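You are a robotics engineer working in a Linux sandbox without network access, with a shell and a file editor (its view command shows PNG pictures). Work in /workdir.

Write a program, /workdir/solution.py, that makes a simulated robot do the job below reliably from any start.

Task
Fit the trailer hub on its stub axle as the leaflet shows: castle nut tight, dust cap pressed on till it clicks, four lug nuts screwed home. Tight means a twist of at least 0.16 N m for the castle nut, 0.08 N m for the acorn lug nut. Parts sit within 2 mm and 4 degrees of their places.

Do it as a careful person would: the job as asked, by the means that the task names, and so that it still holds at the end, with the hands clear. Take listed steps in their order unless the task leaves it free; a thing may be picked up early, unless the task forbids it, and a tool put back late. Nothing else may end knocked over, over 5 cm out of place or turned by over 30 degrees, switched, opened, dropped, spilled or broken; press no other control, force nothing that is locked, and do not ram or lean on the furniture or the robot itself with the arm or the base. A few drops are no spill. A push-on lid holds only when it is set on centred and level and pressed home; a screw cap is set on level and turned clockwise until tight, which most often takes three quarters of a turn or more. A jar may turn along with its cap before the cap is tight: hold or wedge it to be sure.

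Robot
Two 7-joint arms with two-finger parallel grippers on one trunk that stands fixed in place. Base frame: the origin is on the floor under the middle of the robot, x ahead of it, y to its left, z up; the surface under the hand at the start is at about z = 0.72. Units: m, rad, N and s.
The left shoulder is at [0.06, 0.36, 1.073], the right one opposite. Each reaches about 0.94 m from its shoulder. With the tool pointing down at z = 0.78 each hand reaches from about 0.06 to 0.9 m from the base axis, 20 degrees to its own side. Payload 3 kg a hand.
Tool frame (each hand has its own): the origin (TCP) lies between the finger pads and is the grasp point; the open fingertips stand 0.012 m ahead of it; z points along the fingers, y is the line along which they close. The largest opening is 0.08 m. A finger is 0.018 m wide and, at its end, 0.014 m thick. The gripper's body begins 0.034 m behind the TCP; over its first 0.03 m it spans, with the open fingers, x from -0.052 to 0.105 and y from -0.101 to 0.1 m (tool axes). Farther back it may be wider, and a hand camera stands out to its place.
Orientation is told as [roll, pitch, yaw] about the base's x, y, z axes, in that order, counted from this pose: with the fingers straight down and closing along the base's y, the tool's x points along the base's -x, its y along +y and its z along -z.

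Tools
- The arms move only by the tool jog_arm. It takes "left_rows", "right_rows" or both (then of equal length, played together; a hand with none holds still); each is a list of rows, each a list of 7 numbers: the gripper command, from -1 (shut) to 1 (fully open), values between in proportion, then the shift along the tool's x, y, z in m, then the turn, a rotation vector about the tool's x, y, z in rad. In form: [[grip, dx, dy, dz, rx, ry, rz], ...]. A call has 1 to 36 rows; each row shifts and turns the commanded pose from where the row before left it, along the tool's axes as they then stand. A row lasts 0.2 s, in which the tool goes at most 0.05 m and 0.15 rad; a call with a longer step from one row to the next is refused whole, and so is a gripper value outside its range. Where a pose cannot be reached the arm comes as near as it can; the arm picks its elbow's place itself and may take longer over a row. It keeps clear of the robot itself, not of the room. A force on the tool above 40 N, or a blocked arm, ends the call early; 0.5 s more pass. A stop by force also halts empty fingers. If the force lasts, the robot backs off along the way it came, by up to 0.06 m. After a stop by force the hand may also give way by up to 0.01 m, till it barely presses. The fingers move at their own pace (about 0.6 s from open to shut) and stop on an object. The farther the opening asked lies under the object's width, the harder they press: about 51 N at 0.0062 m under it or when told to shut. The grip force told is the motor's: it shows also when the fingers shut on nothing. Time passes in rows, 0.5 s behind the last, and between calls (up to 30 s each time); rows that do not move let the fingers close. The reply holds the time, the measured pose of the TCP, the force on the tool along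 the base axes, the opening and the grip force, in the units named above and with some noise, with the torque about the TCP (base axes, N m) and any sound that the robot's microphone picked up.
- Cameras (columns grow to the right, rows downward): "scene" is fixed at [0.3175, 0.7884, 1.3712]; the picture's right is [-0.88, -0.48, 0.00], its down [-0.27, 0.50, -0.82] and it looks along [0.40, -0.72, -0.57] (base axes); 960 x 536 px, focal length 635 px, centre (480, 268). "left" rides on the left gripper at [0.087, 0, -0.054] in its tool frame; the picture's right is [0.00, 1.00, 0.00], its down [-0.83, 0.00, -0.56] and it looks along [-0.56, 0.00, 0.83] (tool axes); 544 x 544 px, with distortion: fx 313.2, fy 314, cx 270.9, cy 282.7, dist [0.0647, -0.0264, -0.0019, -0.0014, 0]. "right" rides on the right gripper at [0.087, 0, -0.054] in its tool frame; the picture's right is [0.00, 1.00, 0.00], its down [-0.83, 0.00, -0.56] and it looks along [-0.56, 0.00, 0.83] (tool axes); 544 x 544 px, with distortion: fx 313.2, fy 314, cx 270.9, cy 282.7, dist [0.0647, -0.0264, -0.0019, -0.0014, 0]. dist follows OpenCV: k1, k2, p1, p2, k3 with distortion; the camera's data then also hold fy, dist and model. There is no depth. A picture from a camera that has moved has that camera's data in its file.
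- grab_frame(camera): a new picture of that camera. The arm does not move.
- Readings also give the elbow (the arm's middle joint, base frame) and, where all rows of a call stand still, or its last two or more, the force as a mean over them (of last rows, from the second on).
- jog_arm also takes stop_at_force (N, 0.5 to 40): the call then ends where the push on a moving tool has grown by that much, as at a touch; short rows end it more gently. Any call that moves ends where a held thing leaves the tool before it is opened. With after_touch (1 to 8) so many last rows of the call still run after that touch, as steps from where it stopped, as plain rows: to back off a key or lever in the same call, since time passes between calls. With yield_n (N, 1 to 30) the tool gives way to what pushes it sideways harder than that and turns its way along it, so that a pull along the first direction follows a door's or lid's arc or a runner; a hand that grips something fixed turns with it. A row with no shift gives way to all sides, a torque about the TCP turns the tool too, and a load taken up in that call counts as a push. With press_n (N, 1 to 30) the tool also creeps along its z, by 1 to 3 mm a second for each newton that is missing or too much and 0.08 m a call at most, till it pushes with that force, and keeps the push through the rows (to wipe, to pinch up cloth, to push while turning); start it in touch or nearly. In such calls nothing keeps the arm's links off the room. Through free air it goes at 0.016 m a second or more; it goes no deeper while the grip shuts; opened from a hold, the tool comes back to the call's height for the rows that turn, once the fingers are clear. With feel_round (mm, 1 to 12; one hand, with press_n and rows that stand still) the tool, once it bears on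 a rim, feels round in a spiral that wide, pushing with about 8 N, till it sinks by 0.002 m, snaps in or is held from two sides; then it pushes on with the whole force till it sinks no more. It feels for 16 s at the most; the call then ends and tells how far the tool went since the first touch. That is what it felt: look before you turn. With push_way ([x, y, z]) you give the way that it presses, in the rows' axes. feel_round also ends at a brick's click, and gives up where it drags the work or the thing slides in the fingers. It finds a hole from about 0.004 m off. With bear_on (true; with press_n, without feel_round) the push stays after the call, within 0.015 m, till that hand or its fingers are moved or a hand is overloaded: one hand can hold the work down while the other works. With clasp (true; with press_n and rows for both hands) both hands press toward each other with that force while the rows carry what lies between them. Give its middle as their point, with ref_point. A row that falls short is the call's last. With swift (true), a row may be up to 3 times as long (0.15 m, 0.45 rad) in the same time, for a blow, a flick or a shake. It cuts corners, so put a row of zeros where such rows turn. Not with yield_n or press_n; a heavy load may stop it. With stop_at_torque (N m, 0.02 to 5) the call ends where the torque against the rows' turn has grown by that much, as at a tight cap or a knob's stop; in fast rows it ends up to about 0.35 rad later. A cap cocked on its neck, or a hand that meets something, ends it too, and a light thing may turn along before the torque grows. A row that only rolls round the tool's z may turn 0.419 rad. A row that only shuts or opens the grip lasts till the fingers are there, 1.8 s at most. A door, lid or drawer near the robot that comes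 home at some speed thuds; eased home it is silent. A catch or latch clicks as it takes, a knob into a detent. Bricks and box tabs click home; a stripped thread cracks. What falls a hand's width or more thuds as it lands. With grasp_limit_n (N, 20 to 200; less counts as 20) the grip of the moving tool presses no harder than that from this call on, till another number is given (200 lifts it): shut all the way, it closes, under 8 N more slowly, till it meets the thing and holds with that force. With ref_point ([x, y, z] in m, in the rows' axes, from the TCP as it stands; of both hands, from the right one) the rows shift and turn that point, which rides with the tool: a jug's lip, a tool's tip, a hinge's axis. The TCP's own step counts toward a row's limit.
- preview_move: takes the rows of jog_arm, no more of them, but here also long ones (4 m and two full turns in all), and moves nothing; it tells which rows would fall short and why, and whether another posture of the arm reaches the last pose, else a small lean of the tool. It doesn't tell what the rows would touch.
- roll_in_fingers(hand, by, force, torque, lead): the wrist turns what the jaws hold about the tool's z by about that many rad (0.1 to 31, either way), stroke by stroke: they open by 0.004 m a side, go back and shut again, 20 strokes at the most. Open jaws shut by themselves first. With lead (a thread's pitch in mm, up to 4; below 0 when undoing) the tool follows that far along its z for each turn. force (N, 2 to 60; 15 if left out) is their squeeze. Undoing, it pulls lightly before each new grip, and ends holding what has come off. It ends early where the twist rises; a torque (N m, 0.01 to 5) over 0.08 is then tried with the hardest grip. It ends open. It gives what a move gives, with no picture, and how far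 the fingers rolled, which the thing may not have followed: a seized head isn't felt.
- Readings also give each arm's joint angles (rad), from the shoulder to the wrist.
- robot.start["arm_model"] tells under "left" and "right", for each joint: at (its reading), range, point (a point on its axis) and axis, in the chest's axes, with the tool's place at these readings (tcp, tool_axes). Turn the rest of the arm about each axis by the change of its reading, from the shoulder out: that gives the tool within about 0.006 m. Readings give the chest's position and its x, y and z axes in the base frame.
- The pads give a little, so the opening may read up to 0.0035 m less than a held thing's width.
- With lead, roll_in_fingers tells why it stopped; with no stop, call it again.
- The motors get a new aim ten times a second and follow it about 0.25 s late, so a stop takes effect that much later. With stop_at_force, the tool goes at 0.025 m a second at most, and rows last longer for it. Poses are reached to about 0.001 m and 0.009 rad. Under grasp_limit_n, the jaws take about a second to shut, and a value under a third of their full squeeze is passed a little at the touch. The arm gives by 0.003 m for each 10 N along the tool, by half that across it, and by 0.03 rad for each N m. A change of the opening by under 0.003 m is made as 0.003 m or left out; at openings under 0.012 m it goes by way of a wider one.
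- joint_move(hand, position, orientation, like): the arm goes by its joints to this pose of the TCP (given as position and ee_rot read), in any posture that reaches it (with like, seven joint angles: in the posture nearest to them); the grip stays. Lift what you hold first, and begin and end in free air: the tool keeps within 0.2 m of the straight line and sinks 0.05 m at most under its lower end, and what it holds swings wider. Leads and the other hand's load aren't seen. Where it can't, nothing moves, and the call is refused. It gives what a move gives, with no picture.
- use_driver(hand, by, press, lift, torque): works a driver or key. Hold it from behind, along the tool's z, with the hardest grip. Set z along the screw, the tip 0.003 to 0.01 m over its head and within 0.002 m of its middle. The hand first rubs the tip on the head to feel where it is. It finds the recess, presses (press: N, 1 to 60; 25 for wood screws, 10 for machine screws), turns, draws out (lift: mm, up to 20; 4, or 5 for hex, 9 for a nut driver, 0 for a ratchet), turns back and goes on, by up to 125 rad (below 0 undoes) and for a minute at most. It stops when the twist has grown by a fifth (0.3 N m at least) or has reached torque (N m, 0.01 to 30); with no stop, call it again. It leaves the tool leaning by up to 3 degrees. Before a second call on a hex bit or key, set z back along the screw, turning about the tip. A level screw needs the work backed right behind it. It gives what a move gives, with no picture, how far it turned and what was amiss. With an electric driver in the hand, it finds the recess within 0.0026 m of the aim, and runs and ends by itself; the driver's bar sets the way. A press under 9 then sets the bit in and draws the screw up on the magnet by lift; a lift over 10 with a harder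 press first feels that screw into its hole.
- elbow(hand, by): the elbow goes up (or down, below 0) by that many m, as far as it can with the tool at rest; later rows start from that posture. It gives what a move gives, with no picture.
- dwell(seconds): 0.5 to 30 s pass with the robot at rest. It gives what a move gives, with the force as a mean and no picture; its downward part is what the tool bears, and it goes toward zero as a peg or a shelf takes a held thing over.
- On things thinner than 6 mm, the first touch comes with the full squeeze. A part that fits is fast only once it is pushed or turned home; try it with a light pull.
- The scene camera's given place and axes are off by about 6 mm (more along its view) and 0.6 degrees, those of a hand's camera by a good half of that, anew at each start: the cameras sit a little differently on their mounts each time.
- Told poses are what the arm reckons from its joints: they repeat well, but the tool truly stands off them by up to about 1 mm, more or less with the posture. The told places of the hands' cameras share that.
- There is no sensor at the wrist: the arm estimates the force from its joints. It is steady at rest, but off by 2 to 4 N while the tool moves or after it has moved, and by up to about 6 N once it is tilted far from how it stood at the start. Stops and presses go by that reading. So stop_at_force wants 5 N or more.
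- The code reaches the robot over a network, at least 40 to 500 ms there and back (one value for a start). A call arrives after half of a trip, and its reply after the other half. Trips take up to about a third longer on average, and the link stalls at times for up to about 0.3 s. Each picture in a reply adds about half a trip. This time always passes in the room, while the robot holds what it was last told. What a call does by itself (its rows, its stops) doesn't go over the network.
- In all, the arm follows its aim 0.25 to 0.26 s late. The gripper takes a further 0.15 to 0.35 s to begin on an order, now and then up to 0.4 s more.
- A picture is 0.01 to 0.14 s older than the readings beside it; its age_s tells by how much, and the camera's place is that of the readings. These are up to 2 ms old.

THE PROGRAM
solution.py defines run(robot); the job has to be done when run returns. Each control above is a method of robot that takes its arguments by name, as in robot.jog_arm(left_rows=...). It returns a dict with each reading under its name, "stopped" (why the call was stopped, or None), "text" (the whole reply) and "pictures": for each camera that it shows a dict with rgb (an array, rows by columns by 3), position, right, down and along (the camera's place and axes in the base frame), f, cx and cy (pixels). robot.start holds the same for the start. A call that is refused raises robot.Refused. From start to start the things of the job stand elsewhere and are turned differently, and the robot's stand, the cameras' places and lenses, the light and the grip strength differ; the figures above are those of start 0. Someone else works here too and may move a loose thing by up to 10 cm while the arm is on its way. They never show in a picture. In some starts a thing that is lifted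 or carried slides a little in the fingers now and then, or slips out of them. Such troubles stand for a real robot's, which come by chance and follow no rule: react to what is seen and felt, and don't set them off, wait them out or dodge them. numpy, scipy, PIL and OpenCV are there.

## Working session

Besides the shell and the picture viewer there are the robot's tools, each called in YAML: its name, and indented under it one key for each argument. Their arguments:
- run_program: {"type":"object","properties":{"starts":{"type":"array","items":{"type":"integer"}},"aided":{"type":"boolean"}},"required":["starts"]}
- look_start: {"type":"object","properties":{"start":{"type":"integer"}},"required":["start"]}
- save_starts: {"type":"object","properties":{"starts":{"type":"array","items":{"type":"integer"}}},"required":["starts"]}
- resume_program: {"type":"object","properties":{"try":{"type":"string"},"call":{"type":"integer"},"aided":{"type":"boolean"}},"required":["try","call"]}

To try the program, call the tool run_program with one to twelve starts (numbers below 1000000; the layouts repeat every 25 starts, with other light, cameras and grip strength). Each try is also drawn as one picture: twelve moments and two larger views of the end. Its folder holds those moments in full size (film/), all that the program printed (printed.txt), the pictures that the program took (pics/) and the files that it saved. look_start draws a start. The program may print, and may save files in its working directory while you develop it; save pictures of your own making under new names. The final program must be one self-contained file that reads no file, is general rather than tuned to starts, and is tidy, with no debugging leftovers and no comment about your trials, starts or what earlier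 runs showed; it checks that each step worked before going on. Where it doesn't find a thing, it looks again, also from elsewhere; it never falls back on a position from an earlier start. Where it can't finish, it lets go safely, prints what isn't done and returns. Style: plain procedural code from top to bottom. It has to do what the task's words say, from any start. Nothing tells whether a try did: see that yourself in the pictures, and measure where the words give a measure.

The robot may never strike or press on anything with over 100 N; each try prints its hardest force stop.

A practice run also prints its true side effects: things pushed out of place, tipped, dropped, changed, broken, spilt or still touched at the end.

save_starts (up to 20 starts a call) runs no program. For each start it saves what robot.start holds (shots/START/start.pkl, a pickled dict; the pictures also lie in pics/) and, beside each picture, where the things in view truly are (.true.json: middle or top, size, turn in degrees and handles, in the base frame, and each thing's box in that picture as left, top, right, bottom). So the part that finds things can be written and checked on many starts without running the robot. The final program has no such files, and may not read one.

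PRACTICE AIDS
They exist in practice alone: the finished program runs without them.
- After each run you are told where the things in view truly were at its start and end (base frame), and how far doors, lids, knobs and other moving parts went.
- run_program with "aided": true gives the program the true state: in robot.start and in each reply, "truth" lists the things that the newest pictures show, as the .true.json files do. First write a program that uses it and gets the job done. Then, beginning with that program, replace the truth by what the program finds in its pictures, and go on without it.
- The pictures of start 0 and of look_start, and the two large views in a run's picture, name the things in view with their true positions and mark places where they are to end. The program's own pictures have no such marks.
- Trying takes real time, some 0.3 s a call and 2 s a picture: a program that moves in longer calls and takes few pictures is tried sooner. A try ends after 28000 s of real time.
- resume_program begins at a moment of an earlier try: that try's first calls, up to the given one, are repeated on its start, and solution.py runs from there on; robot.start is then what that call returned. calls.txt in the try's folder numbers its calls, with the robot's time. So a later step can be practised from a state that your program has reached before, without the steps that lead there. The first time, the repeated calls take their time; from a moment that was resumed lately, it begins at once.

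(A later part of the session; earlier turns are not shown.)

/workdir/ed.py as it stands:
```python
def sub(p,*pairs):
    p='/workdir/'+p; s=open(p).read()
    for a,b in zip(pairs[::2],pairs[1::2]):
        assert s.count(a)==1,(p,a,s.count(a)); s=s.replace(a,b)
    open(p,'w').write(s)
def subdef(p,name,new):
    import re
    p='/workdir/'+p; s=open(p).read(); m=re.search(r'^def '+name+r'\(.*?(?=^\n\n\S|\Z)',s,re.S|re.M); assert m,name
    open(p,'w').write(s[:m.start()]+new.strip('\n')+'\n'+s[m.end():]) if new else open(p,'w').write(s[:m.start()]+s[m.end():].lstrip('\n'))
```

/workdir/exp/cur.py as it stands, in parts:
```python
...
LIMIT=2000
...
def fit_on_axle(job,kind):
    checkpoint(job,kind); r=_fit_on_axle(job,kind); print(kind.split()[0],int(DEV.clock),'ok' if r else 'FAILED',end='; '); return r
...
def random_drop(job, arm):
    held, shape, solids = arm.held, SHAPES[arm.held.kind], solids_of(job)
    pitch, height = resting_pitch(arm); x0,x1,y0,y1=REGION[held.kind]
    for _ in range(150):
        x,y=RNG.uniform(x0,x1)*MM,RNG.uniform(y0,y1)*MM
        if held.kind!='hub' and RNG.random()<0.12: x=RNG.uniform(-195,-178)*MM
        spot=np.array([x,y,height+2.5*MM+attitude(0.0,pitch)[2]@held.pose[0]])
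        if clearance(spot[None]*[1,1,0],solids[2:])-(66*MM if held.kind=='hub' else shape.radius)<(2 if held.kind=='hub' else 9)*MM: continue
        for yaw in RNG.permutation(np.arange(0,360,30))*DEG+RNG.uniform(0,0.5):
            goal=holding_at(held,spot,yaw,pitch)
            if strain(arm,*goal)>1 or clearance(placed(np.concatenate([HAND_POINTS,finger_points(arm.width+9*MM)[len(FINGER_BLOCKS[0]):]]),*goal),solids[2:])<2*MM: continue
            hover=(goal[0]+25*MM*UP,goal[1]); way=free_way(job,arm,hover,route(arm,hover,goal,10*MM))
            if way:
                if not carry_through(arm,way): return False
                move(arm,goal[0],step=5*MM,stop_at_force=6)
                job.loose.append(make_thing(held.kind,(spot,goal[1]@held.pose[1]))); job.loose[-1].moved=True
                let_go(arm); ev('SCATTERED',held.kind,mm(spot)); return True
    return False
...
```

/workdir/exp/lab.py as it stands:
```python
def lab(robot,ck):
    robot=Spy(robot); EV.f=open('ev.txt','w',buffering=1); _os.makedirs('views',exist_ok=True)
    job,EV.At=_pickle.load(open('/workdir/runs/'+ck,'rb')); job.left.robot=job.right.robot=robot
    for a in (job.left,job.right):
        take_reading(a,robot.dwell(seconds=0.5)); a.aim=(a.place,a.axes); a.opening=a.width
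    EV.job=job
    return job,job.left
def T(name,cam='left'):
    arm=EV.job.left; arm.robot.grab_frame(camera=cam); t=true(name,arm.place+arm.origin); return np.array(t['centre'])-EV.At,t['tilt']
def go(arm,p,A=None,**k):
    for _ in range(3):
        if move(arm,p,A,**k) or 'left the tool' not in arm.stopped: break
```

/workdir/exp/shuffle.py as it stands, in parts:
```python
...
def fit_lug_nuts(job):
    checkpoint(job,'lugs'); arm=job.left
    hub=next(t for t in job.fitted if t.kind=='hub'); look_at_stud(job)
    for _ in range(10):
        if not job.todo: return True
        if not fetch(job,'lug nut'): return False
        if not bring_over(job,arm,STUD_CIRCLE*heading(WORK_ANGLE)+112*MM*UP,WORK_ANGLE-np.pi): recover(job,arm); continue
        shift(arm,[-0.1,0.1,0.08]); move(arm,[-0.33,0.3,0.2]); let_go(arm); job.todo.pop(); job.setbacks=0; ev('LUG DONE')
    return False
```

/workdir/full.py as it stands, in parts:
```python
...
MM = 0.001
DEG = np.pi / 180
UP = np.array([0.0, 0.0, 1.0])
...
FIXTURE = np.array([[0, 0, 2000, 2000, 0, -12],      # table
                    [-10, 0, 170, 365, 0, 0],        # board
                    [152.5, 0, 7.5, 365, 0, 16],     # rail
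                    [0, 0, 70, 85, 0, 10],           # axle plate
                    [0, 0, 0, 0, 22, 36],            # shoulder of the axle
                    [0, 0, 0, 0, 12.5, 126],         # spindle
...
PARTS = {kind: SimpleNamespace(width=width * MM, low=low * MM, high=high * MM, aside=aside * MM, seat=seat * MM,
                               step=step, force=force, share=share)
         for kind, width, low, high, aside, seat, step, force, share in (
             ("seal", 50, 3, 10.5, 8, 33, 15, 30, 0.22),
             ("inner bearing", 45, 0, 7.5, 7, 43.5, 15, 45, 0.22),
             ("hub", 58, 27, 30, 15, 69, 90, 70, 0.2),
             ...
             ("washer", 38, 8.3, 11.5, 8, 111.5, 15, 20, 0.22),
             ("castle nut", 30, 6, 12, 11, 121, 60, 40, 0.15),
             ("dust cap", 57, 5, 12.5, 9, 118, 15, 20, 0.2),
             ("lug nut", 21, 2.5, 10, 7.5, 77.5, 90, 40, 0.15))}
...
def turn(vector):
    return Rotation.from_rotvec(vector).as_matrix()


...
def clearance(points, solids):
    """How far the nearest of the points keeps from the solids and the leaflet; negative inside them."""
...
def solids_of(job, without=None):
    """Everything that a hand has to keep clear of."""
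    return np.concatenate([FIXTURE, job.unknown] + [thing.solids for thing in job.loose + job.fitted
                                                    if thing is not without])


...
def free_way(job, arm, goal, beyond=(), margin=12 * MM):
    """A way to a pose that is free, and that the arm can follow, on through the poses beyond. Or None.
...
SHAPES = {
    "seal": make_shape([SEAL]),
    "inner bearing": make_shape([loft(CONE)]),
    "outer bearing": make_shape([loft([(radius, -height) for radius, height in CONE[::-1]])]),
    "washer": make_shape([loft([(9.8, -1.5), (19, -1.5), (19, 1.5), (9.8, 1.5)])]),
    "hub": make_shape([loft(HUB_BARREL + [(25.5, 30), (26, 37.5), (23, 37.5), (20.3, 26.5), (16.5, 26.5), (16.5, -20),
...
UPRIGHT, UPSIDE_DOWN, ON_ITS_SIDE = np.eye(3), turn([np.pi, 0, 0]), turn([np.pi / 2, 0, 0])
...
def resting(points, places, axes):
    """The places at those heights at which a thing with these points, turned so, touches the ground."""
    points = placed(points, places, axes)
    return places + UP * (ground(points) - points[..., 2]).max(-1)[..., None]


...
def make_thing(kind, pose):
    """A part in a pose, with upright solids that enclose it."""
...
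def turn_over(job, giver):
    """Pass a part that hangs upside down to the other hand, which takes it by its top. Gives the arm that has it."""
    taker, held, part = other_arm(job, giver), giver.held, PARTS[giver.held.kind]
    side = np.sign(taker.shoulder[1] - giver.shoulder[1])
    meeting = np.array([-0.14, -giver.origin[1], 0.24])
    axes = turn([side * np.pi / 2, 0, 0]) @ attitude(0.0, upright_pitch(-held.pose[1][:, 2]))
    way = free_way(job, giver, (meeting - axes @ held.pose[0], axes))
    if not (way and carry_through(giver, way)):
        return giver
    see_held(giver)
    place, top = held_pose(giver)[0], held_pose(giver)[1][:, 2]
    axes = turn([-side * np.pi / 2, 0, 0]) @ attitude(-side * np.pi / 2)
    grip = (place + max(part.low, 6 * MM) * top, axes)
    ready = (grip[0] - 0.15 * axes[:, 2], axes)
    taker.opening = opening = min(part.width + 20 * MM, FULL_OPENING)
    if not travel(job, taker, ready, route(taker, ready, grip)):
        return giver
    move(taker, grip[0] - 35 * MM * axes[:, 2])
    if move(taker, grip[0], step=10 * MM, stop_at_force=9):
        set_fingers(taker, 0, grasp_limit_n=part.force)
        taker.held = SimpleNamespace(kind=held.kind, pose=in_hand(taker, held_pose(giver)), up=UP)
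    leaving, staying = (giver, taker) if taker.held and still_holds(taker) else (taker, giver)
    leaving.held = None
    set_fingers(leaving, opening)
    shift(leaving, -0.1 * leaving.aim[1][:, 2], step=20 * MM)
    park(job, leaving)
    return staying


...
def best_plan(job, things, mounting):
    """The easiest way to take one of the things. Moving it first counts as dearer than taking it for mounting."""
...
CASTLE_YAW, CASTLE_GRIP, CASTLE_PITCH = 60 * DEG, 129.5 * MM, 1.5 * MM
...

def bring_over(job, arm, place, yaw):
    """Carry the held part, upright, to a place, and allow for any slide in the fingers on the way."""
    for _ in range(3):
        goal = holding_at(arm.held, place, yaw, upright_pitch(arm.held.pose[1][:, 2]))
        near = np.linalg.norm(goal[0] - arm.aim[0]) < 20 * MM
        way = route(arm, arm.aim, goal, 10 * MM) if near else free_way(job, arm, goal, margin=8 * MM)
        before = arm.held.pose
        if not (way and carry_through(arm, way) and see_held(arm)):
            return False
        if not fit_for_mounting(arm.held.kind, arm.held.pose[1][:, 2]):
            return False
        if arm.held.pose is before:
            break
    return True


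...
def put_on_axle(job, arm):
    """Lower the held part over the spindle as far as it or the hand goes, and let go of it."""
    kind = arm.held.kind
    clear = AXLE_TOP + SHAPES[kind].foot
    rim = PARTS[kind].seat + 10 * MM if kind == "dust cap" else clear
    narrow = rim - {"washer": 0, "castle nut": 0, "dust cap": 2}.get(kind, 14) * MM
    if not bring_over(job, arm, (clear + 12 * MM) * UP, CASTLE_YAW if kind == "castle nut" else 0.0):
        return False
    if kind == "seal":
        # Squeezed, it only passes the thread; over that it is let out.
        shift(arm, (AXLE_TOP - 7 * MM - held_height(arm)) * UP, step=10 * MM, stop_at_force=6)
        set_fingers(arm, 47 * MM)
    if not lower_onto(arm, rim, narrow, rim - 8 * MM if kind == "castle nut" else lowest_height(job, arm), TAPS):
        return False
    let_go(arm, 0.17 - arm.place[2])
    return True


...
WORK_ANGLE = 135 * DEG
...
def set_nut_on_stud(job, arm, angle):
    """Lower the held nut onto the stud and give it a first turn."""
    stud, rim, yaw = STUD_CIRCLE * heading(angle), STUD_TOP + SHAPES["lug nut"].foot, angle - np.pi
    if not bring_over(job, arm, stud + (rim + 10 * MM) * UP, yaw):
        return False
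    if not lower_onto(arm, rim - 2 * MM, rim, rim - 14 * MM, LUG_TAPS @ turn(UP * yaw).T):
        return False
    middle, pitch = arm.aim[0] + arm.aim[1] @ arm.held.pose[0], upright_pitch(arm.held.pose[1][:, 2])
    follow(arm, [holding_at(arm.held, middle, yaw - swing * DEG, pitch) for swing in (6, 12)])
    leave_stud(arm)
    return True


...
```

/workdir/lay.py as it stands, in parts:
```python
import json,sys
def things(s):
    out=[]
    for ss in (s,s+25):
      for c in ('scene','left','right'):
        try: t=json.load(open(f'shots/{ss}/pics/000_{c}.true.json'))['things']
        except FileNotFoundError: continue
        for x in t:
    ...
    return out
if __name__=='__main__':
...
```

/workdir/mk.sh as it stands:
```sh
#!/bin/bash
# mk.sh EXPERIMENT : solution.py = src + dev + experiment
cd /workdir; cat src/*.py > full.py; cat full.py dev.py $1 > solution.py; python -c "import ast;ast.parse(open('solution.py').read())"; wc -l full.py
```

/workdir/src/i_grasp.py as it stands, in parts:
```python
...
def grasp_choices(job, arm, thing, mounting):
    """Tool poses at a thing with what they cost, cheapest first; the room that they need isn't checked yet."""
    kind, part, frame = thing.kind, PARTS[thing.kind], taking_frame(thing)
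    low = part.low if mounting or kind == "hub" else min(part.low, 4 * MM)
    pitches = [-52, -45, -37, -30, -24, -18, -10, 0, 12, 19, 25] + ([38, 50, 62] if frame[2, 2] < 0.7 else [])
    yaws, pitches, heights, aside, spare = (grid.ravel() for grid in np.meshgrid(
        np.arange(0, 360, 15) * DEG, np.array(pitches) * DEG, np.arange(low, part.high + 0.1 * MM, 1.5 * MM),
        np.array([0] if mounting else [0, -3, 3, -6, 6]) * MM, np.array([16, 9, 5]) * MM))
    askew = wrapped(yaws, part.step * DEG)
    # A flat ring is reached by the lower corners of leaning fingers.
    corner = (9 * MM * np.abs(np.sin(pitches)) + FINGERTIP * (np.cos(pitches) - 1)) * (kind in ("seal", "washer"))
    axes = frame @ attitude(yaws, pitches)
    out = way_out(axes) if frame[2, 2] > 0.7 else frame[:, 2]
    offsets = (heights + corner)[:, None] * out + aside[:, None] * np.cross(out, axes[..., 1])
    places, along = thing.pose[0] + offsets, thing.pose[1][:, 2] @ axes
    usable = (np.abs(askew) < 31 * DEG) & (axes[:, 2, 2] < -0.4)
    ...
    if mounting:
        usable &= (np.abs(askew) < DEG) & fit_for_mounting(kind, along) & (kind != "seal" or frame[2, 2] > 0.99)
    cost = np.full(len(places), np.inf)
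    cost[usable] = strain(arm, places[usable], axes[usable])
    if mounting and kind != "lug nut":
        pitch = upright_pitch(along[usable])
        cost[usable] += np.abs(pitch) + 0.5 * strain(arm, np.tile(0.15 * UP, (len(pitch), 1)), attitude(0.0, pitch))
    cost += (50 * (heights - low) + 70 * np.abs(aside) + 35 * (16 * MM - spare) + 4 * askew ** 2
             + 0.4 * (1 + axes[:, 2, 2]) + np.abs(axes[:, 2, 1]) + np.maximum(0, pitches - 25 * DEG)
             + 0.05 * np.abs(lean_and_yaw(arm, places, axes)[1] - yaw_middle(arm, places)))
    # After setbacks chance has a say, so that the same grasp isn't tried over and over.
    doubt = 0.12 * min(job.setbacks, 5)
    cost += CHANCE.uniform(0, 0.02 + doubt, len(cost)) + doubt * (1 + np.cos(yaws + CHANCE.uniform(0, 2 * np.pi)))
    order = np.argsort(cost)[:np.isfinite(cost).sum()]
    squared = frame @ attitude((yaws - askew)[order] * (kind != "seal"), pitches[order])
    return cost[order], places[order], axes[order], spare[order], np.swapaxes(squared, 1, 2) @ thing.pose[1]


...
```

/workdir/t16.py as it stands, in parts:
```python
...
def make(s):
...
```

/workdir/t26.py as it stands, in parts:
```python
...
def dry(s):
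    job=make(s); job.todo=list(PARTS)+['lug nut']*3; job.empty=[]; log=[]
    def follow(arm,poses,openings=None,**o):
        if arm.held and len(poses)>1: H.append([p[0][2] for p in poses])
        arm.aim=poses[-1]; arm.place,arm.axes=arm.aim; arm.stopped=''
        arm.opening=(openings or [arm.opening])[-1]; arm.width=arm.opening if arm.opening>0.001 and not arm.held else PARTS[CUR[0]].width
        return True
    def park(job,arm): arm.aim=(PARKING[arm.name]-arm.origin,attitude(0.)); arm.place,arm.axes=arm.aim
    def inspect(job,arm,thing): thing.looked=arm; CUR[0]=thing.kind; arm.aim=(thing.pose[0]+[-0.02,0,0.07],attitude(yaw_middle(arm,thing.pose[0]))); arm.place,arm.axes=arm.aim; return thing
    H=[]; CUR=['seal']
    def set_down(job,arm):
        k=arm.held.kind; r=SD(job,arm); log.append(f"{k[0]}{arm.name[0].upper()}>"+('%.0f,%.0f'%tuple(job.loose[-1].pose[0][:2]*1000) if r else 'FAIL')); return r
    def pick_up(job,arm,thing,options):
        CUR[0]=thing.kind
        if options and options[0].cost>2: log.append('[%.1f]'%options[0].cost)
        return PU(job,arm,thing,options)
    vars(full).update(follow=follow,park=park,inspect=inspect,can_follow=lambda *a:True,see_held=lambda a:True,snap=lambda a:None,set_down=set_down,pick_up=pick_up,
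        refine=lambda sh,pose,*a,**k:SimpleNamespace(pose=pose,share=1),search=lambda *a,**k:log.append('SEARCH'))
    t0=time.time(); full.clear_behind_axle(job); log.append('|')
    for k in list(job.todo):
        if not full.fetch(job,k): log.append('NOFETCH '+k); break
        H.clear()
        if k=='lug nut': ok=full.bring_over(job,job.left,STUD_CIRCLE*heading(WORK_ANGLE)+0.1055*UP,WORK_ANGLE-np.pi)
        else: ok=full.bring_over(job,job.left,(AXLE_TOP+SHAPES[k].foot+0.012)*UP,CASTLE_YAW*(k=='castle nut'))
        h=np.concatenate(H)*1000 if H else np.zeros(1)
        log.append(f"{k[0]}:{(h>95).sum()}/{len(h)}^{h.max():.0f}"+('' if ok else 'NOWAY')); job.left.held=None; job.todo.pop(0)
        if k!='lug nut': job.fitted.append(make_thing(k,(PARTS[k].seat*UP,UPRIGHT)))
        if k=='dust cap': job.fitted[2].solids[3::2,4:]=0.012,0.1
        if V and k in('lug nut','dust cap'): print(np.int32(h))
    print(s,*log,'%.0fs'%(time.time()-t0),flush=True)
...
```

```bash
cd /workdir && export OMP_NUM_THREADS=1 OPENBLAS_NUM_THREADS=1 && cat t16.py | head -30; cat > t44.py <<'E'
from t16 import *
import full
rng=np.random.default_rng(1)
for kind,rests in (('dust cap',[ON_ITS_SIDE]),('castle nut',[ON_ITS_SIDE]),('dust cap',[UPSIDE_DOWN]),('castle nut',[UPSIDE_DOWN])):
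    bad=[]; n=0
    for s in (0,3,9):
        job=make(s); job.setbacks=1
        job.loose=[t for t in job.loose if t.kind=='lug nut']
        job.fitted=[make_thing(k,(PARTS[k].seat*UP,UPRIGHT)) for k in list(PARTS)[:5]]
        while n<20*((0,3,9).index(s)+1):
            p=np.array([rng.uniform(-165,115),rng.uniform(-340,340),0])*MM; yaw=rng.uniform(0,360)
            axes=turn(UP*yaw*DEG)@rests[0]
            if clearance(p[None],solids_of(job)[2:])<SHAPES[kind].radius+3*MM: continue
            n+=1; t=make_thing(kind,(resting(SHAPES[kind].hull,p,axes),axes))
            plan=best_plan(job,[t],False)
            if not plan.options: bad.append('%d:(%.0f,%.0f)d%.0f'%(s,*p[:2]*1000,np.degrees(np.arctan2(axes[1,2],axes[0,2]))))
    print(kind,'side' if rests[0] is ON_ITS_SIDE else 'upside down',len(bad),'of',n,*bad,flush=True)
E
time python t44.py
```

```text
from ds import *
import lay,time,sys
def fake_arm(name,o):
    a=SimpleNamespace(name=name,shoulder=SHOULDER[name]-o,origin=o,held=None,opening=0.08,width=0.08); a.place=PARKING[name]-o; a.axes=attitude(0.); a.aim=(a.place,a.axes); return a
def pose_of(t,c):
    k=kind(t); y=t['yaw']*DEG; R=turn([0,0,y]); sh=SHAPES[k]
    if k=='lug nut': R=R@ON_ITS_SIDE; tilt=abs(t['tilt']-90)
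    else: tilt=t['tilt'] if t['tilt']<90 else 0
    if tilt>3:
        opts=[turn(np.cross(UP,heading(a*DEG))*tilt*DEG)@R for a in range(0,360,45)]
        R=min(opts,key=lambda R:resting(sh.shell,c,R)[2])
    return c,R
def make(s):
    T=lay.things(s); o=np.array([*lay.axle(T),0.732])
    job=SimpleNamespace(left=fake_arm('left',o),right=fake_arm('right',o),loose=[],fitted=[],unknown=ANY_PART[:0],setbacks=0,chance=np.random.default_rng(0))
    for k in PEGS: job.loose.append(make_thing(k,on_peg(k)))
    for t in T:
        if any(k in t['name'] for k in('board','stub','leaflet','bearing','seal','washer')): continue
        job.loose.append(make_thing(kind(t),settled(kind(t),pose_of(t,np.array(t['centre'])-o))))
    return job
if __name__=='__main__':
  for s in range(25)[int(sys.argv[1])::2]:
    job=make(s); out=[]; t0=time.time(); early={id(th):min([g.cost for a in (job.left,job.right) for g in grasps(job,a,th,False,1)]+[99]) for th in job.loose}; keep=list(job.loose)
    for k in PARTS:
        for th in [t for t in job.loose if t.kind==k]:
            G=[grasps(job,a,th,m) for a,m in((job.left,True),(job.left,False),(job.right,False))]
            C=[g[0].cost+p if g else 99 for g,p in zip(G,(0,1.2,1.2))]; i=np.argmin(C)
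            out.append(k[:1]+':'+('MLR'[i]+'%.1f'%(C[i]-1.2*(i>0)) if C[i]<99 else 'NONE')+('(%.0f,%.0f,%.0f|%.1f)'%(*th.pose[0][:2]*1000,np.degrees(np.arctan2(*th.pose[1][1::-1,2])),early[id(th)]) if C[i]>2.7 else ''))
            job.loose=[t for t in job.loose if t is not th]
        if k!='lug nut': job.fitted.append(make_thing(k,(PARTS[k].seat*UP,UPRIGHT)))
dust cap side 21 of 60 0:(101,-128)d62 0:(37,228)d11 0:(105,-238)d84 0:(29,-219)d53 3:(-112,-73)d-7 3:(-27,321)d13 3:(88,-329)d19 3:(-5,-232)d-107 3:(36,-152)d-42 3:(72,298)d-82 3:(3,-163)d5 3:(-45,126)d-34 3:(83,-125)d-82 3:(66,-298)d-57 9:(105,172)d32 9:(23,131)d-31 9:(46,-296)d-30 9:(9,-170)d54 9:(-116,-10)d45 9:(-120,-39)d68 9:(-108,-100)d106
castle nut side 28 of 60 0:(29,226)d39 0:(100,212)d-97 0:(7,-170)d-54 0:(111,-64)d18 0:(16,-150)d166 0:(-117,77)d-76 0:(33,-130)d95 0:(-33,204)d141 0:(-8,252)d-19 0:(92,242)d-10 0:(47,-127)d40 0:(34,152)d-160 3:(95,254)d-41 3:(57,119)d62 3:(-61,-118)d168 3:(-75,132)d104 3:(84,159)d57 3:(-126,-52)d103 3:(-49,127)d29 3:(5,155)d-43 3:(24,149)d117 9:(78,282)d137 9:(-104,-101)d48 9:(101,-186)d-31 9:(48,-232)d-18 9:(-104,68)d101 9:(-104,-2)d-55 9:(73,144)d-18
dust cap upside down 0 of 60
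castle nut upside down 1 of 60 0:(115,-186)d127
real	1m3.160s
user	1m1.505s
sys	0m1.118s
```

```bash
cd /workdir && export OMP_NUM_THREADS=1 OPENBLAS_NUM_THREADS=1 && python - <<'E'
from ed import *
sub('src/i_grasp.py','''    pitches = [-52, -45, -37, -30, -24, -18, -10, 0, 12, 19, 25] + ([38, 50, 62] if frame[2, 2] < 0.7 else [])
''','''    pitches = [-52, -45, -37, -30, -24, -18, -10, 0, 12, 19, 25]
    if frame[2, 2] < 0.7:
        pitches += [-105, -90, -77, -64, 38, 50, 62, 76, 90, 105]
''',
'''             + 0.4 * (1 + axes[:, 2, 2]) + np.abs(axes[:, 2, 1]) + np.maximum(0, pitches - 25 * DEG)
''','''             + 0.4 * (1 + axes[:, 2, 2]) + np.abs(axes[:, 2, 1]) + np.abs(pitches - pitches.clip(-52 * DEG, 25 * DEG))
''')
sub('src/j_mount.py','def bring_over(job, arm, place, yaw):','def bring_over(job, arm, place, yaw, margin):',
'free_way(job, arm, goal, margin=8 * MM)','free_way(job, arm, goal, margin=margin)',
'(clear + 12 * MM) * UP, CASTLE_YAW if kind == "castle nut" else 0.0):','(clear + 18 * MM) * UP, CASTLE_YAW if kind == "castle nut" else 0.0, 16 * MM):')
sub('src/k_lugs.py','stud + (rim + 10 * MM) * UP, yaw):','stud + (rim + 10 * MM) * UP, yaw, 8 * MM):')
sub('exp/shuffle.py','112*MM*UP,WORK_ANGLE-np.pi)','112*MM*UP,WORK_ANGLE-np.pi,8*MM)')
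sub('t26.py','0.1055*UP,WORK_ANGLE-np.pi)','0.1055*UP,WORK_ANGLE-np.pi,0.008)',"foot+0.012)*UP,CASTLE_YAW*(k=='castle nut'))","foot+0.018)*UP,CASTLE_YAW*(k=='castle nut'),0.016)")
E
cat src/*.py > full.py; awk 'length>120' full.py; time python t44.py
```

```text
dust cap side 3 of 60 0:(101,-128)d62 3:(88,-329)d19 3:(83,-125)d-82
castle nut side 10 of 60 0:(111,-64)d18 0:(33,-130)d95 0:(47,-127)d40 3:(95,254)d-41 3:(-61,-118)d168 3:(84,159)d57 3:(-126,-52)d103 9:(101,-186)d-31 9:(-104,-2)d-55 9:(73,144)d-18
dust cap upside down 0 of 60
castle nut upside down 1 of 60 0:(115,-186)d127
real	1m7.692s
user	1m5.608s
sys	0m1.176s
```

```bash
cd /workdir && export OMP_NUM_THREADS=1 OPENBLAS_NUM_THREADS=1 && cat > t45.py <<'E'
from t16 import *
import full,cv2
rng=np.random.default_rng(1)
ims=[]
for kind,rest,n_fit,N in (('lug nut',ON_ITS_SIDE,7,110),('washer',UPRIGHT,4,50),('castle nut',UPRIGHT,5,50),('dust cap',UPRIGHT,6,40)):
    im=np.full((420,420,3),255,np.uint8); P=lambda x,y:(int(210-y*1300),int(210-x*1300))
    cv2.rectangle(im,P(.07,.085),P(-.07,-.085),(200,0,0),1); cv2.circle(im,P(0,0),int(.066*1300),(90,90,90),1); cv2.line(im,P(.145,.2),P(.145,-.2),(0,120,200),1)
    n=0; bad=0
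    while n<N:
        job=make((0,3,9)[n%3]); job.setbacks=1; job.loose=[]
        job.fitted=[make_thing(k,(PARTS[k].seat*UP,UPRIGHT)) for k in list(PARTS)[:n_fit]]
        if kind=='lug nut': job.fitted[2].solids[3::2,4:]=0.012,0.1
        p=np.array([rng.uniform(-140,128),rng.uniform(-150,150),0])*MM; axes=turn(UP*rng.uniform(0,360)*DEG)@rest
        if np.hypot(*p[:2])<22*MM+SHAPES[kind].radius or clearance(p[None],FIXTURE[6:])<SHAPES[kind].radius: continue
        n+=1; t=make_thing(kind,(resting(SHAPES[kind].hull,p,axes),axes)); job.loose=[t]
        plan=best_plan(job,[t],False); bad+=not plan.options
        c=(0,160,0) if plan.options else (0,0,255); cv2.circle(im,P(*p[:2]),3,c,-1); cv2.line(im,P(*p[:2]),P(*(p+0.012*axes[:,2])[:2]),c,1)
    cv2.putText(im,f'{kind} {bad}/{N}',(4,14),0,0.5,(0,0,0),1); ims.append(im)
cv2.imwrite('v/a.png',np.hstack(ims))
E
time python t45.py
```

```text
real	3m11.055s
user	3m7.635s
sys	0m1.352s
```

View /workdir/v/a.png

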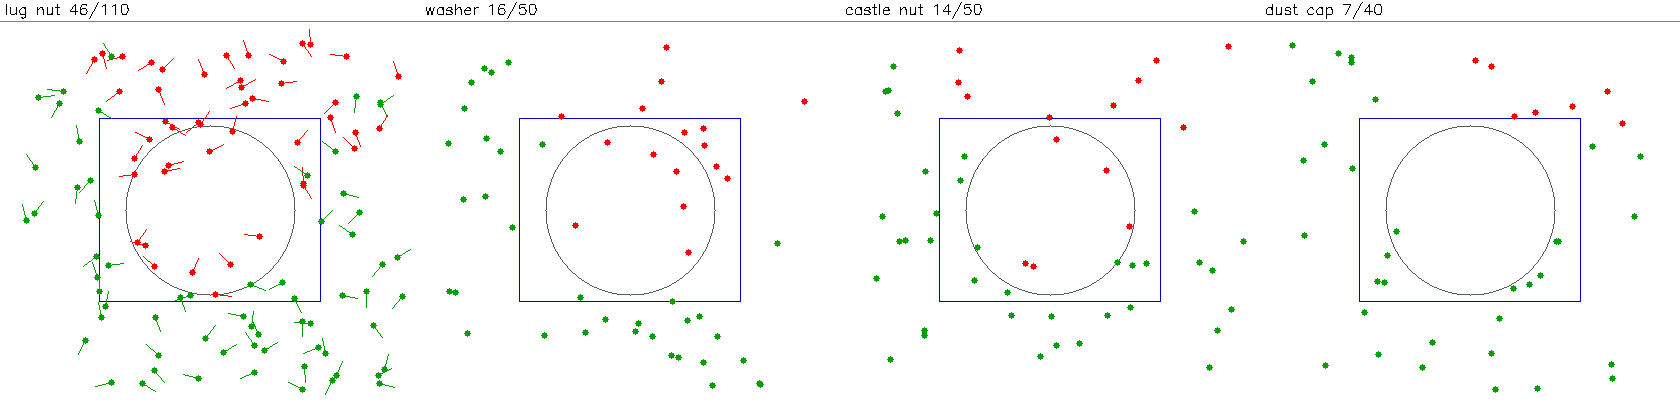

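```bash
cd /workdir && ls runs/047_start309/*.pkl | tr '\n' ' '; grep -n "^73[01] " runs/047_start309/calls.txt; cat > exp/e45.py <<'E'
MAX_SEARCHES=4; LIMIT=3000
def run(robot):
    job,arm=lab(robot,'047_start309/ck_675.pkl')
    job.loose=[t for t in job.loose if t.kind!='dust cap']+[make_thing('dust cap',(np.array([-10.9,169.7,27.4])*MM,turn([0,np.pi/2,0])))]
    job.setbacks=1
    try: print(fit_on_axle(job,'dust cap'))
    except Exception: print(_tb.format_exc()[-400:])
E
cat exp/main.py exp/lab.py exp/e45.py > exp/cur.py; ./mk.sh exp/cur.py
```

```text
runs/047_start309/ck_395.pkl runs/047_start309/ck_433.pkl runs/047_start309/ck_466.pkl runs/047_start309/ck_499.pkl runs/047_start309/ck_532.pkl runs/047_start309/ck_589.pkl runs/047_start309/ck_675.pkl 730:730 1201.9 s jog_arm
731:731 1202.1 s grab_frame
1824 full.py
```

resume_program:
  try: "047_start309"
  call: 731
  aided: true

```text
start 309: the program ran to its end; ended at 1292 s after 61 calls; force stops 0; side effects: none; picture: runs/048_start309/film.png
truly, at the start (base frame, m): grease seal middle [0.66, 0.185, 0.743], turned -90.0 degrees; taper bearing middle [0.66, 0.265, 0.747], turned -90.0 degrees; taper bearing middle [0.66, -0.145, 0.747], turned -90.0 degrees; alloy trailer hub middle [0.779, 0.177, 0.77], turned 84.0 degrees; spindle washer middle [0.66, -0.225, 0.741], turned -90.0 degrees; castle nut middle [0.598, -0.182, 0.739], turned -47.0 degrees; dust cap middle [0.606, -0.307, 0.75], turned -105.0 degrees; acorn lug nut middle [0.82, -0.117, 0.742], turned -101.0 degrees; acorn lug nut middle [0.71, -0.108, 0.742], turned -168.0 degrees; acorn lug nut middle [0.852, -0.314, 0.742], turned 31.0 degrees; acorn lug nut middle [0.858, -0.21, 0.742], turned -54.0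 degrees; stub axle middle [0.765, 0.02, 0.795], turned -90.0 degrees; trailer hub board middle [0.755, 0.02, 0.734], turned -90.0 degrees
truly, at the end (base frame, m): alloy trailer hub middle [0.765, 0.02, 0.801], turned 90.0 degrees; dust cap middle [0.765, 0.02, 0.85], turned -52.0 degrees; acorn lug nut middle [0.753, -0.289, 0.742], turned -59.0 degrees; acorn lug nut middle [0.587, 0.105, 0.742], turned -55.0 degrees; acorn lug nut middle [0.706, -0.295, 0.742], turned -86.0 degrees; acorn lug nut middle [0.71, -0.213, 0.742], turned -37.0 degrees; stub axle middle [0.765, 0.02, 0.795], turned -90.0 degrees; trailer hub board middle [0.755, 0.02, 0.734], turned -90.0 degrees; trailer hub leaflet middle [1.081, 0.072, 0.853], turned -83.0 degrees
dust 1291 ok; True
```

```bash
cd /workdir && python - <<'E'
from ed import *
sub('exp/shuffle.py',"        if clearance(spot[None]*[1,1,0]","        if held.kind=='lug nut' and (x<-190*MM or y<-375*MM): spot[2]-=12*MM\n        if held.kind=='lug nut' and -190*MM<=x<-178*MM and RNG.random()<0.7: continue\n        if clearance(spot[None]*[1,1,0]",
"RNG.uniform(-195,-178)*MM","RNG.uniform(-197,-178)*MM")
E
cat exp/main.py exp/shuffle.py > exp/cur.py; ./mk.sh exp/cur.py; rm -rf runs/04[567]*/pics; df -h /workdir | tail -1
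```

```text
1824 full.py
/dev/vda        252G  3.1G   79G   4% /
```

run_program:
  starts: [302,305,308,312,313,316,319,322]
  aided: true

```text
start 302: the program ran to its end; ended at 1958 s after 1038 calls; force stops 0; side effects: axle lug0 on the floor; axle lug1 on the floor; axle lug2 on the floor; axle lug3 on the floor; picture: runs/049_start302/film.png
truly, at the start (base frame, m): grease seal middle [0.66, 0.235, 0.743], turned -90.0 degrees; taper bearing middle [0.66, 0.315, 0.747], turned -90.0 degrees; taper bearing middle [0.66, -0.095, 0.747], turned -90.0 degrees; alloy trailer hub middle [0.853, 0.265, 0.77], turned -12.0 degrees; spindle washer middle [0.66, -0.175, 0.741], turned -90.0 degrees; castle nut middle [0.579, -0.071, 0.737], turned -167.0 degrees; dust cap middle [0.738, -0.241, 0.75], turned 178.0 degrees; acorn lug nut middle [0.574, 0.174, 0.733], turned -130.0 degrees; acorn lug nut middle [0.655, 0.106, 0.742], turned -85.0 degrees; acorn lug nut middle [0.615, -0.229, 0.742], turned -71.0 degrees; acorn lug nut middle [0.758, -0.31, 0.731], turned -116.0 degrees; stub axle middle [0.765, 0.07, 0.795], turned -90.0 degrees; trailer hub board middle [0.755, 0.07, 0.734], turned -90.0 degrees
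truly, at the end (base frame, m): alloy trailer hub middle [0.765, 0.069, 0.801], turned 90.0 degrees; dust cap middle [0.765, 0.069, 0.85], turned -146.0 degrees; acorn lug nut middle [0.44, 0.364, 0.014], turned -75.0 degrees
restart 300; seal 786 ok; inner 837 ok; hub 889 ok; The outer bearing has left the hand; looking for it.
outer 1030 ok; washer 1085 ok; castle 1294 ok; dust 1359 ok; The lug nut has left the hand; looking for it.
The hub is fitted.
calls 1038 clock 1957.9 real 2289

start 305: the program ran to its end; ended at 1531 s after 1025 calls; force stops 0; side effects: axle lug0 on the floor; axle lug1 on the floor; axle lug2 on the floor; axle lug3 on the floor; picture: runs/049_start305/film.png
truly, at the start (base frame, m): grease seal middle [0.66, 0.335, 0.743], turned -90.0 degrees; taper bearing middle [0.66, 0.415, 0.747], turned -90.0 degrees; taper bearing middle [0.66, 0.005, 0.747], turned -90.0 degrees; alloy trailer hub middle [0.787, 0.359, 0.77], turned -48.0 degrees; spindle washer middle [0.66, -0.075, 0.741], turned -90.0 degrees; castle nut middle [0.895, -0.093, 0.739], turned 89.0 degrees; dust cap middle [0.601, 0.107, 0.75], turned 30.0 degrees; acorn lug nut middle [0.715, -0.116, 0.742], turned 1.0 degrees; acorn lug nut middle [0.685, -0.171, 0.742], turned 146.0 degrees; acorn lug nut middle [0.87, 0.014, 0.742], turned -131.0 degrees; acorn lug nut middle [0.604, -0.12, 0.742], turned -161.0 degrees; stub axle middle [0.765, 0.17, 0.795], turned -90.0 degrees; trailer hub board middle [0.755, 0.17, 0.734], turned -90.0 degrees
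truly, at the end (base frame, m): alloy trailer hub middle [0.765, 0.17, 0.801], turned 0.0 degrees; dust cap middle [0.765, 0.17, 0.85], turned -75.0 degrees; acorn lug nut middle [-0.089, 0.598, 0.011], turned 71.0 degrees
restart 312; seal 703 ok; inner 741 ok; hub 784 ok; outer 825 ok; washer 884 ok; castle 1019 ok; dust 1071 ok; The lug nut has left the hand; looking for it.
The hub is fitted.
calls 1025 clock 1531.3 real 1954

start 308: the program ran to its end; ended at 1814 s after 955 calls; force stops 0; side effects: axle lug0 on the floor; axle lug1 on the floor; axle lug2 on the floor; axle lug3 on the floor; picture: runs/049_start308/film.png
truly, at the start (base frame, m): grease seal middle [0.66, 0.335, 0.743], turned -90.0 degrees; taper bearing middle [0.66, 0.415, 0.747], turned -90.0 degrees; taper bearing middle [0.66, 0.005, 0.747], turned -90.0 degrees; alloy trailer hub middle [0.787, 0.446, 0.77], turned 103.0 degrees; spindle washer middle [0.66, -0.075, 0.741], turned -90.0 degrees; castle nut middle [0.895, -0.11, 0.739], turned -85.0 degrees; dust cap middle [0.622, 0.142, 0.75], turned -8.0 degrees; acorn lug nut middle [0.69, -0.212, 0.73], turned -129.0 degrees; acorn lug nut middle [0.845, -0.223, 0.73], turned -74.0 degrees; acorn lug nut middle [0.611, -0.046, 0.742], turned -136.0 degrees; acorn lug nut middle [0.871, 0.282, 0.742], turned 151.0 degrees; stub axle middle [0.765, 0.17, 0.795], turned -90.0 degrees; trailer hub board middle [0.755, 0.17, 0.734], turned -90.0 degrees
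truly, at the end (base frame, m): alloy trailer hub middle [0.765, 0.17, 0.801], turned 91.0 degrees; dust cap middle [0.765, 0.17, 0.85], turned -71.0 degrees; acorn lug nut middle [0.467, 0.783, 0.01], turned 104.0 degrees
restart 261; The seal has left the hand; looking for it.
The seal has left the hand; looking for it.
seal 891 ok; inner 996 ok; hub 1053 ok; outer 1137 ok; washer 1188 ok; castle 1363 ok; dust 1432 ok; The hub is fitted.
calls 955 clock 1814.3 real 2076

start 312: the program ran to its end; ended at 1304 s after 875 calls; force stops 0; side effects: axle lug0 on the floor; axle lug1 on the floor; axle lug2 on the floor; axle lug3 on the floor; picture: runs/049_start312/film.png
truly, at the start (base frame, m): grease seal middle [0.66, 0.285, 0.743], turned -90.0 degrees; taper bearing middle [0.66, 0.365, 0.747], turned -90.0 degrees; taper bearing middle [0.66, -0.045, 0.747], turned -90.0 degrees; alloy trailer hub middle [0.752, 0.419, 0.77], turned 91.0 degrees; spindle washer middle [0.66, -0.125, 0.741], turned -90.0 degrees; castle nut middle [0.79, -0.052, 0.739], turned -21.0 degrees; dust cap middle [0.603, -0.239, 0.747], turned 106.0 degrees; acorn lug nut middle [0.675, 0.006, 0.742], turned 167.0 degrees; acorn lug nut middle [0.723, -0.064, 0.742], turned -178.0 degrees; acorn lug nut middle [0.603, 0.059, 0.742], turned 125.0 degrees; acorn lug nut middle [0.778, -0.287, 0.731], turned 78.0 degrees; stub axle middle [0.765, 0.12, 0.795], turned -90.0 degrees
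truly, at the end (base frame, m): alloy trailer hub middle [0.765, 0.119, 0.801], turned 90.0 degrees; dust cap middle [0.765, 0.119, 0.85], turned -159.0 degrees; acorn lug nut middle [0.439, 0.413, 0.014], turned 45.0 degrees
restart 240; seal 619 ok; inner 660 ok; hub 705 ok; outer 746 ok; washer 788 ok; castle 925 ok; dust 984 ok; The hub is fitted.
calls 875 clock 1303.5 real 1615

start 313: the program ran to its end; ended at 1590 s after 933 calls; force stops 0; side effects: axle lug0 on the floor; axle lug1 on the floor; axle lug2 on the floor; axle lug3 on the floor; picture: runs/049_start313/film.png
truly, at the start (base frame, m): grease seal middle [0.66, 0.285, 0.743], turned -90.0 degrees; taper bearing middle [0.66, 0.365, 0.747], turned -90.0 degrees; taper bearing middle [0.66, -0.045, 0.747], turned -90.0 degrees; alloy trailer hub middle [0.776, 0.379, 0.77], turned 113.0 degrees; spindle washer middle [0.66, -0.125, 0.741], turned -90.0 degrees; castle nut middle [0.695, -0.257, 0.734], turned -30.0 degrees; dust cap middle [0.786, -0.134, 0.75], turned -73.0 degrees; acorn lug nut middle [0.871, 0.072, 0.742], turned 107.0 degrees; acorn lug nut middle [0.613, 0.137, 0.742], turned -166.0 degrees; acorn lug nut middle [0.799, -0.259, 0.731], turned -64.0 degrees; acorn lug nut middle [0.568, -0.251, 0.73], turned 25.0 degrees; stub axle middle [0.765, 0.12, 0.795], turned -90.0 degrees; trailer hub board middle [0.755, 0.12, 0.734], turned -90.0 degrees
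truly, at the end (base frame, m): alloy trailer hub middle [0.765, 0.119, 0.801], turned -180.0 degrees; dust cap middle [0.765, 0.119, 0.85], turned 72.0 degrees; acorn lug nut middle [0.212, 0.345, 0.01], turned 67.0 degrees
restart 271; seal 726 ok; inner 771 ok; hub 820 ok; outer 867 ok; washer 911 ok; castle 1114 ok; dust 1214 ok; The hub is fitted.
calls 933 clock 1589.6 real 1937

start 316: the program ran to its end; ended at 1490 s after 833 calls; force stops 1, the hardest at 40 N; side effects: axle lug0 on the floor; axle lug1 on the floor; axle lug2 on the floor; axle lug3 on the floor; picture: runs/049_start316/film.png
truly, at the start (base frame, m): grease seal middle [0.66, 0.285, 0.743], turned -90.0 degrees; taper bearing middle [0.66, 0.365, 0.747], turned -90.0 degrees; taper bearing middle [0.66, -0.045, 0.747], turned -90.0 degrees; alloy trailer hub middle [0.786, 0.431, 0.77], turned 61.0 degrees; spindle washer middle [0.66, -0.125, 0.741], turned -90.0 degrees; castle nut middle [0.837, -0.197, 0.739], turned 51.0 degrees; dust cap middle [0.589, -0.058, 0.75], turned -102.0 degrees; acorn lug nut middle [0.631, 0.156, 0.742], turned 49.0 degrees; acorn lug nut middle [0.627, 0.01, 0.742], turned 28.0 degrees; acorn lug nut middle [0.896, 0.251, 0.742], turned -50.0 degrees; acorn lug nut middle [0.766, 0.004, 0.742], turned -87.0 degrees; stub axle middle [0.765, 0.12, 0.795], turned -90.0 degrees
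truly, at the end (base frame, m): alloy trailer hub middle [0.765, 0.121, 0.801], turned 180.0 degrees; dust cap middle [0.765, 0.121, 0.85], turned 162.0 degrees; acorn lug nut middle [0.007, 0.801, 0.01], turned 160.0 degrees; acorn lug nut middle [0.422, 0.41, 0.01], turned 103.0 degrees; acorn lug nut middle [0.624, 0.317, 0.01], turned 24.0 degrees
restart 250; seal 682 ok; inner 727 ok; hub 777 ok; The outer bearing has left the hand; looking for it.
outer 884 ok; washer 935 ok; castle 1088 ok; dust 1151 ok; The lug nut has left the hand; looking for it.
The hub is fitted.
calls 833 clock 1489.8 real 1760

start 319: the program ran to its end; ended at 1662 s after 915 calls; force stops 0; side effects: axle lug0 on the floor; axle lug1 on the floor; axle lug2 on the floor; axle lug3 on the floor; picture: runs/049_start319/film.png
truly, at the start (base frame, m): grease seal middle [0.66, 0.285, 0.743], turned -90.0 degrees; taper bearing middle [0.66, 0.365, 0.747], turned -90.0 degrees; taper bearing middle [0.66, -0.045, 0.747], turned -90.0 degrees; alloy trailer hub middle [0.782, 0.305, 0.77], turned -4.0 degrees; spindle washer middle [0.66, -0.125, 0.741], turned -90.0 degrees; castle nut middle [0.575, -0.065, 0.735], turned -69.0 degrees; dust cap middle [0.835, -0.254, 0.747], turned 42.0 degrees; acorn lug nut middle [0.818, -0.086, 0.742], turned -172.0 degrees; acorn lug nut middle [0.602, 0.094, 0.742], turned 112.0 degrees; acorn lug nut middle [0.588, -0.183, 0.742], turned 1.0 degrees; acorn lug nut middle [0.754, -0.26, 0.731], turned 125.0 degrees; stub axle middle [0.765, 0.12, 0.795], turned -90.0 degrees; trailer hub board middle [0.755, 0.12, 0.734], turned -90.0 degrees
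truly, at the end (base frame, m): alloy trailer hub middle [0.765, 0.12, 0.801], turned 91.0 degrees; dust cap middle [0.766, 0.12, 0.851], turned 82.0 degrees; acorn lug nut middle [0.616, 0.678, 0.011], turned 0.0 degrees; acorn lug nut middle [0.449, 0.427, 0.01], turned -73.0 degrees; acorn lug nut middle [-0.163, 0.849, 0.011], turned 180.0 degrees
restart 263; The seal has left the hand; looking for it.
The seal has left the hand; looking for it.
seal 841 ok; inner 889 ok; hub 945 ok; outer 1015 ok; washer 1063 ok; castle 1215 ok; dust 1279 ok; The hub is fitted.
calls 915 clock 1662.0 real 2026

start 322: the program ran to its end; ended at 1542 s after 894 calls; force stops 0; side effects: axle lug0 on the floor; axle lug1 on the floor; axle lug2 on the floor; axle lug3 on the floor; picture: runs/049_start322/film.png
truly, at the start (base frame, m): grease seal middle [0.71, 0.335, 0.743], turned -90.0 degrees; taper bearing middle [0.71, 0.415, 0.747], turned -90.0 degrees; taper bearing middle [0.71, 0.005, 0.747], turned -90.0 degrees; alloy trailer hub middle [0.688, 0.51, 0.77], turned -8.0 degrees; spindle washer middle [0.71, -0.075, 0.741], turned -90.0 degrees; castle nut middle [0.863, -0.113, 0.739], turned 40.0 degrees; dust cap middle [0.648, -0.126, 0.75], turned 91.0 degrees; acorn lug nut middle [0.761, -0.071, 0.742], turned -23.0 degrees; acorn lug nut middle [0.749, -0.212, 0.731], turned 110.0 degrees; acorn lug nut middle [0.667, -0.061, 0.742], turned 103.0 degrees; acorn lug nut middle [0.817, -0.058, 0.742], turned -76.0 degrees
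truly, at the end (base frame, m): alloy trailer hub middle [0.815, 0.17, 0.801], turned -90.0 degrees; dust cap middle [0.815, 0.17, 0.85], turned -146.0 degrees; acorn lug nut middle [-0.051, 0.904, 0.01], turned -132.0 degrees
restart 240; seal 674 ok; inner 724 ok; hub 777 ok; outer 825 ok; washer 872 ok; castle 1032 ok; The dust cap has left the hand; looking for it.
dust 1160 ok; The lug nut has left the hand; looking for it.
The hub is fitted.
calls 894 clock 1542.1 real 1775
```

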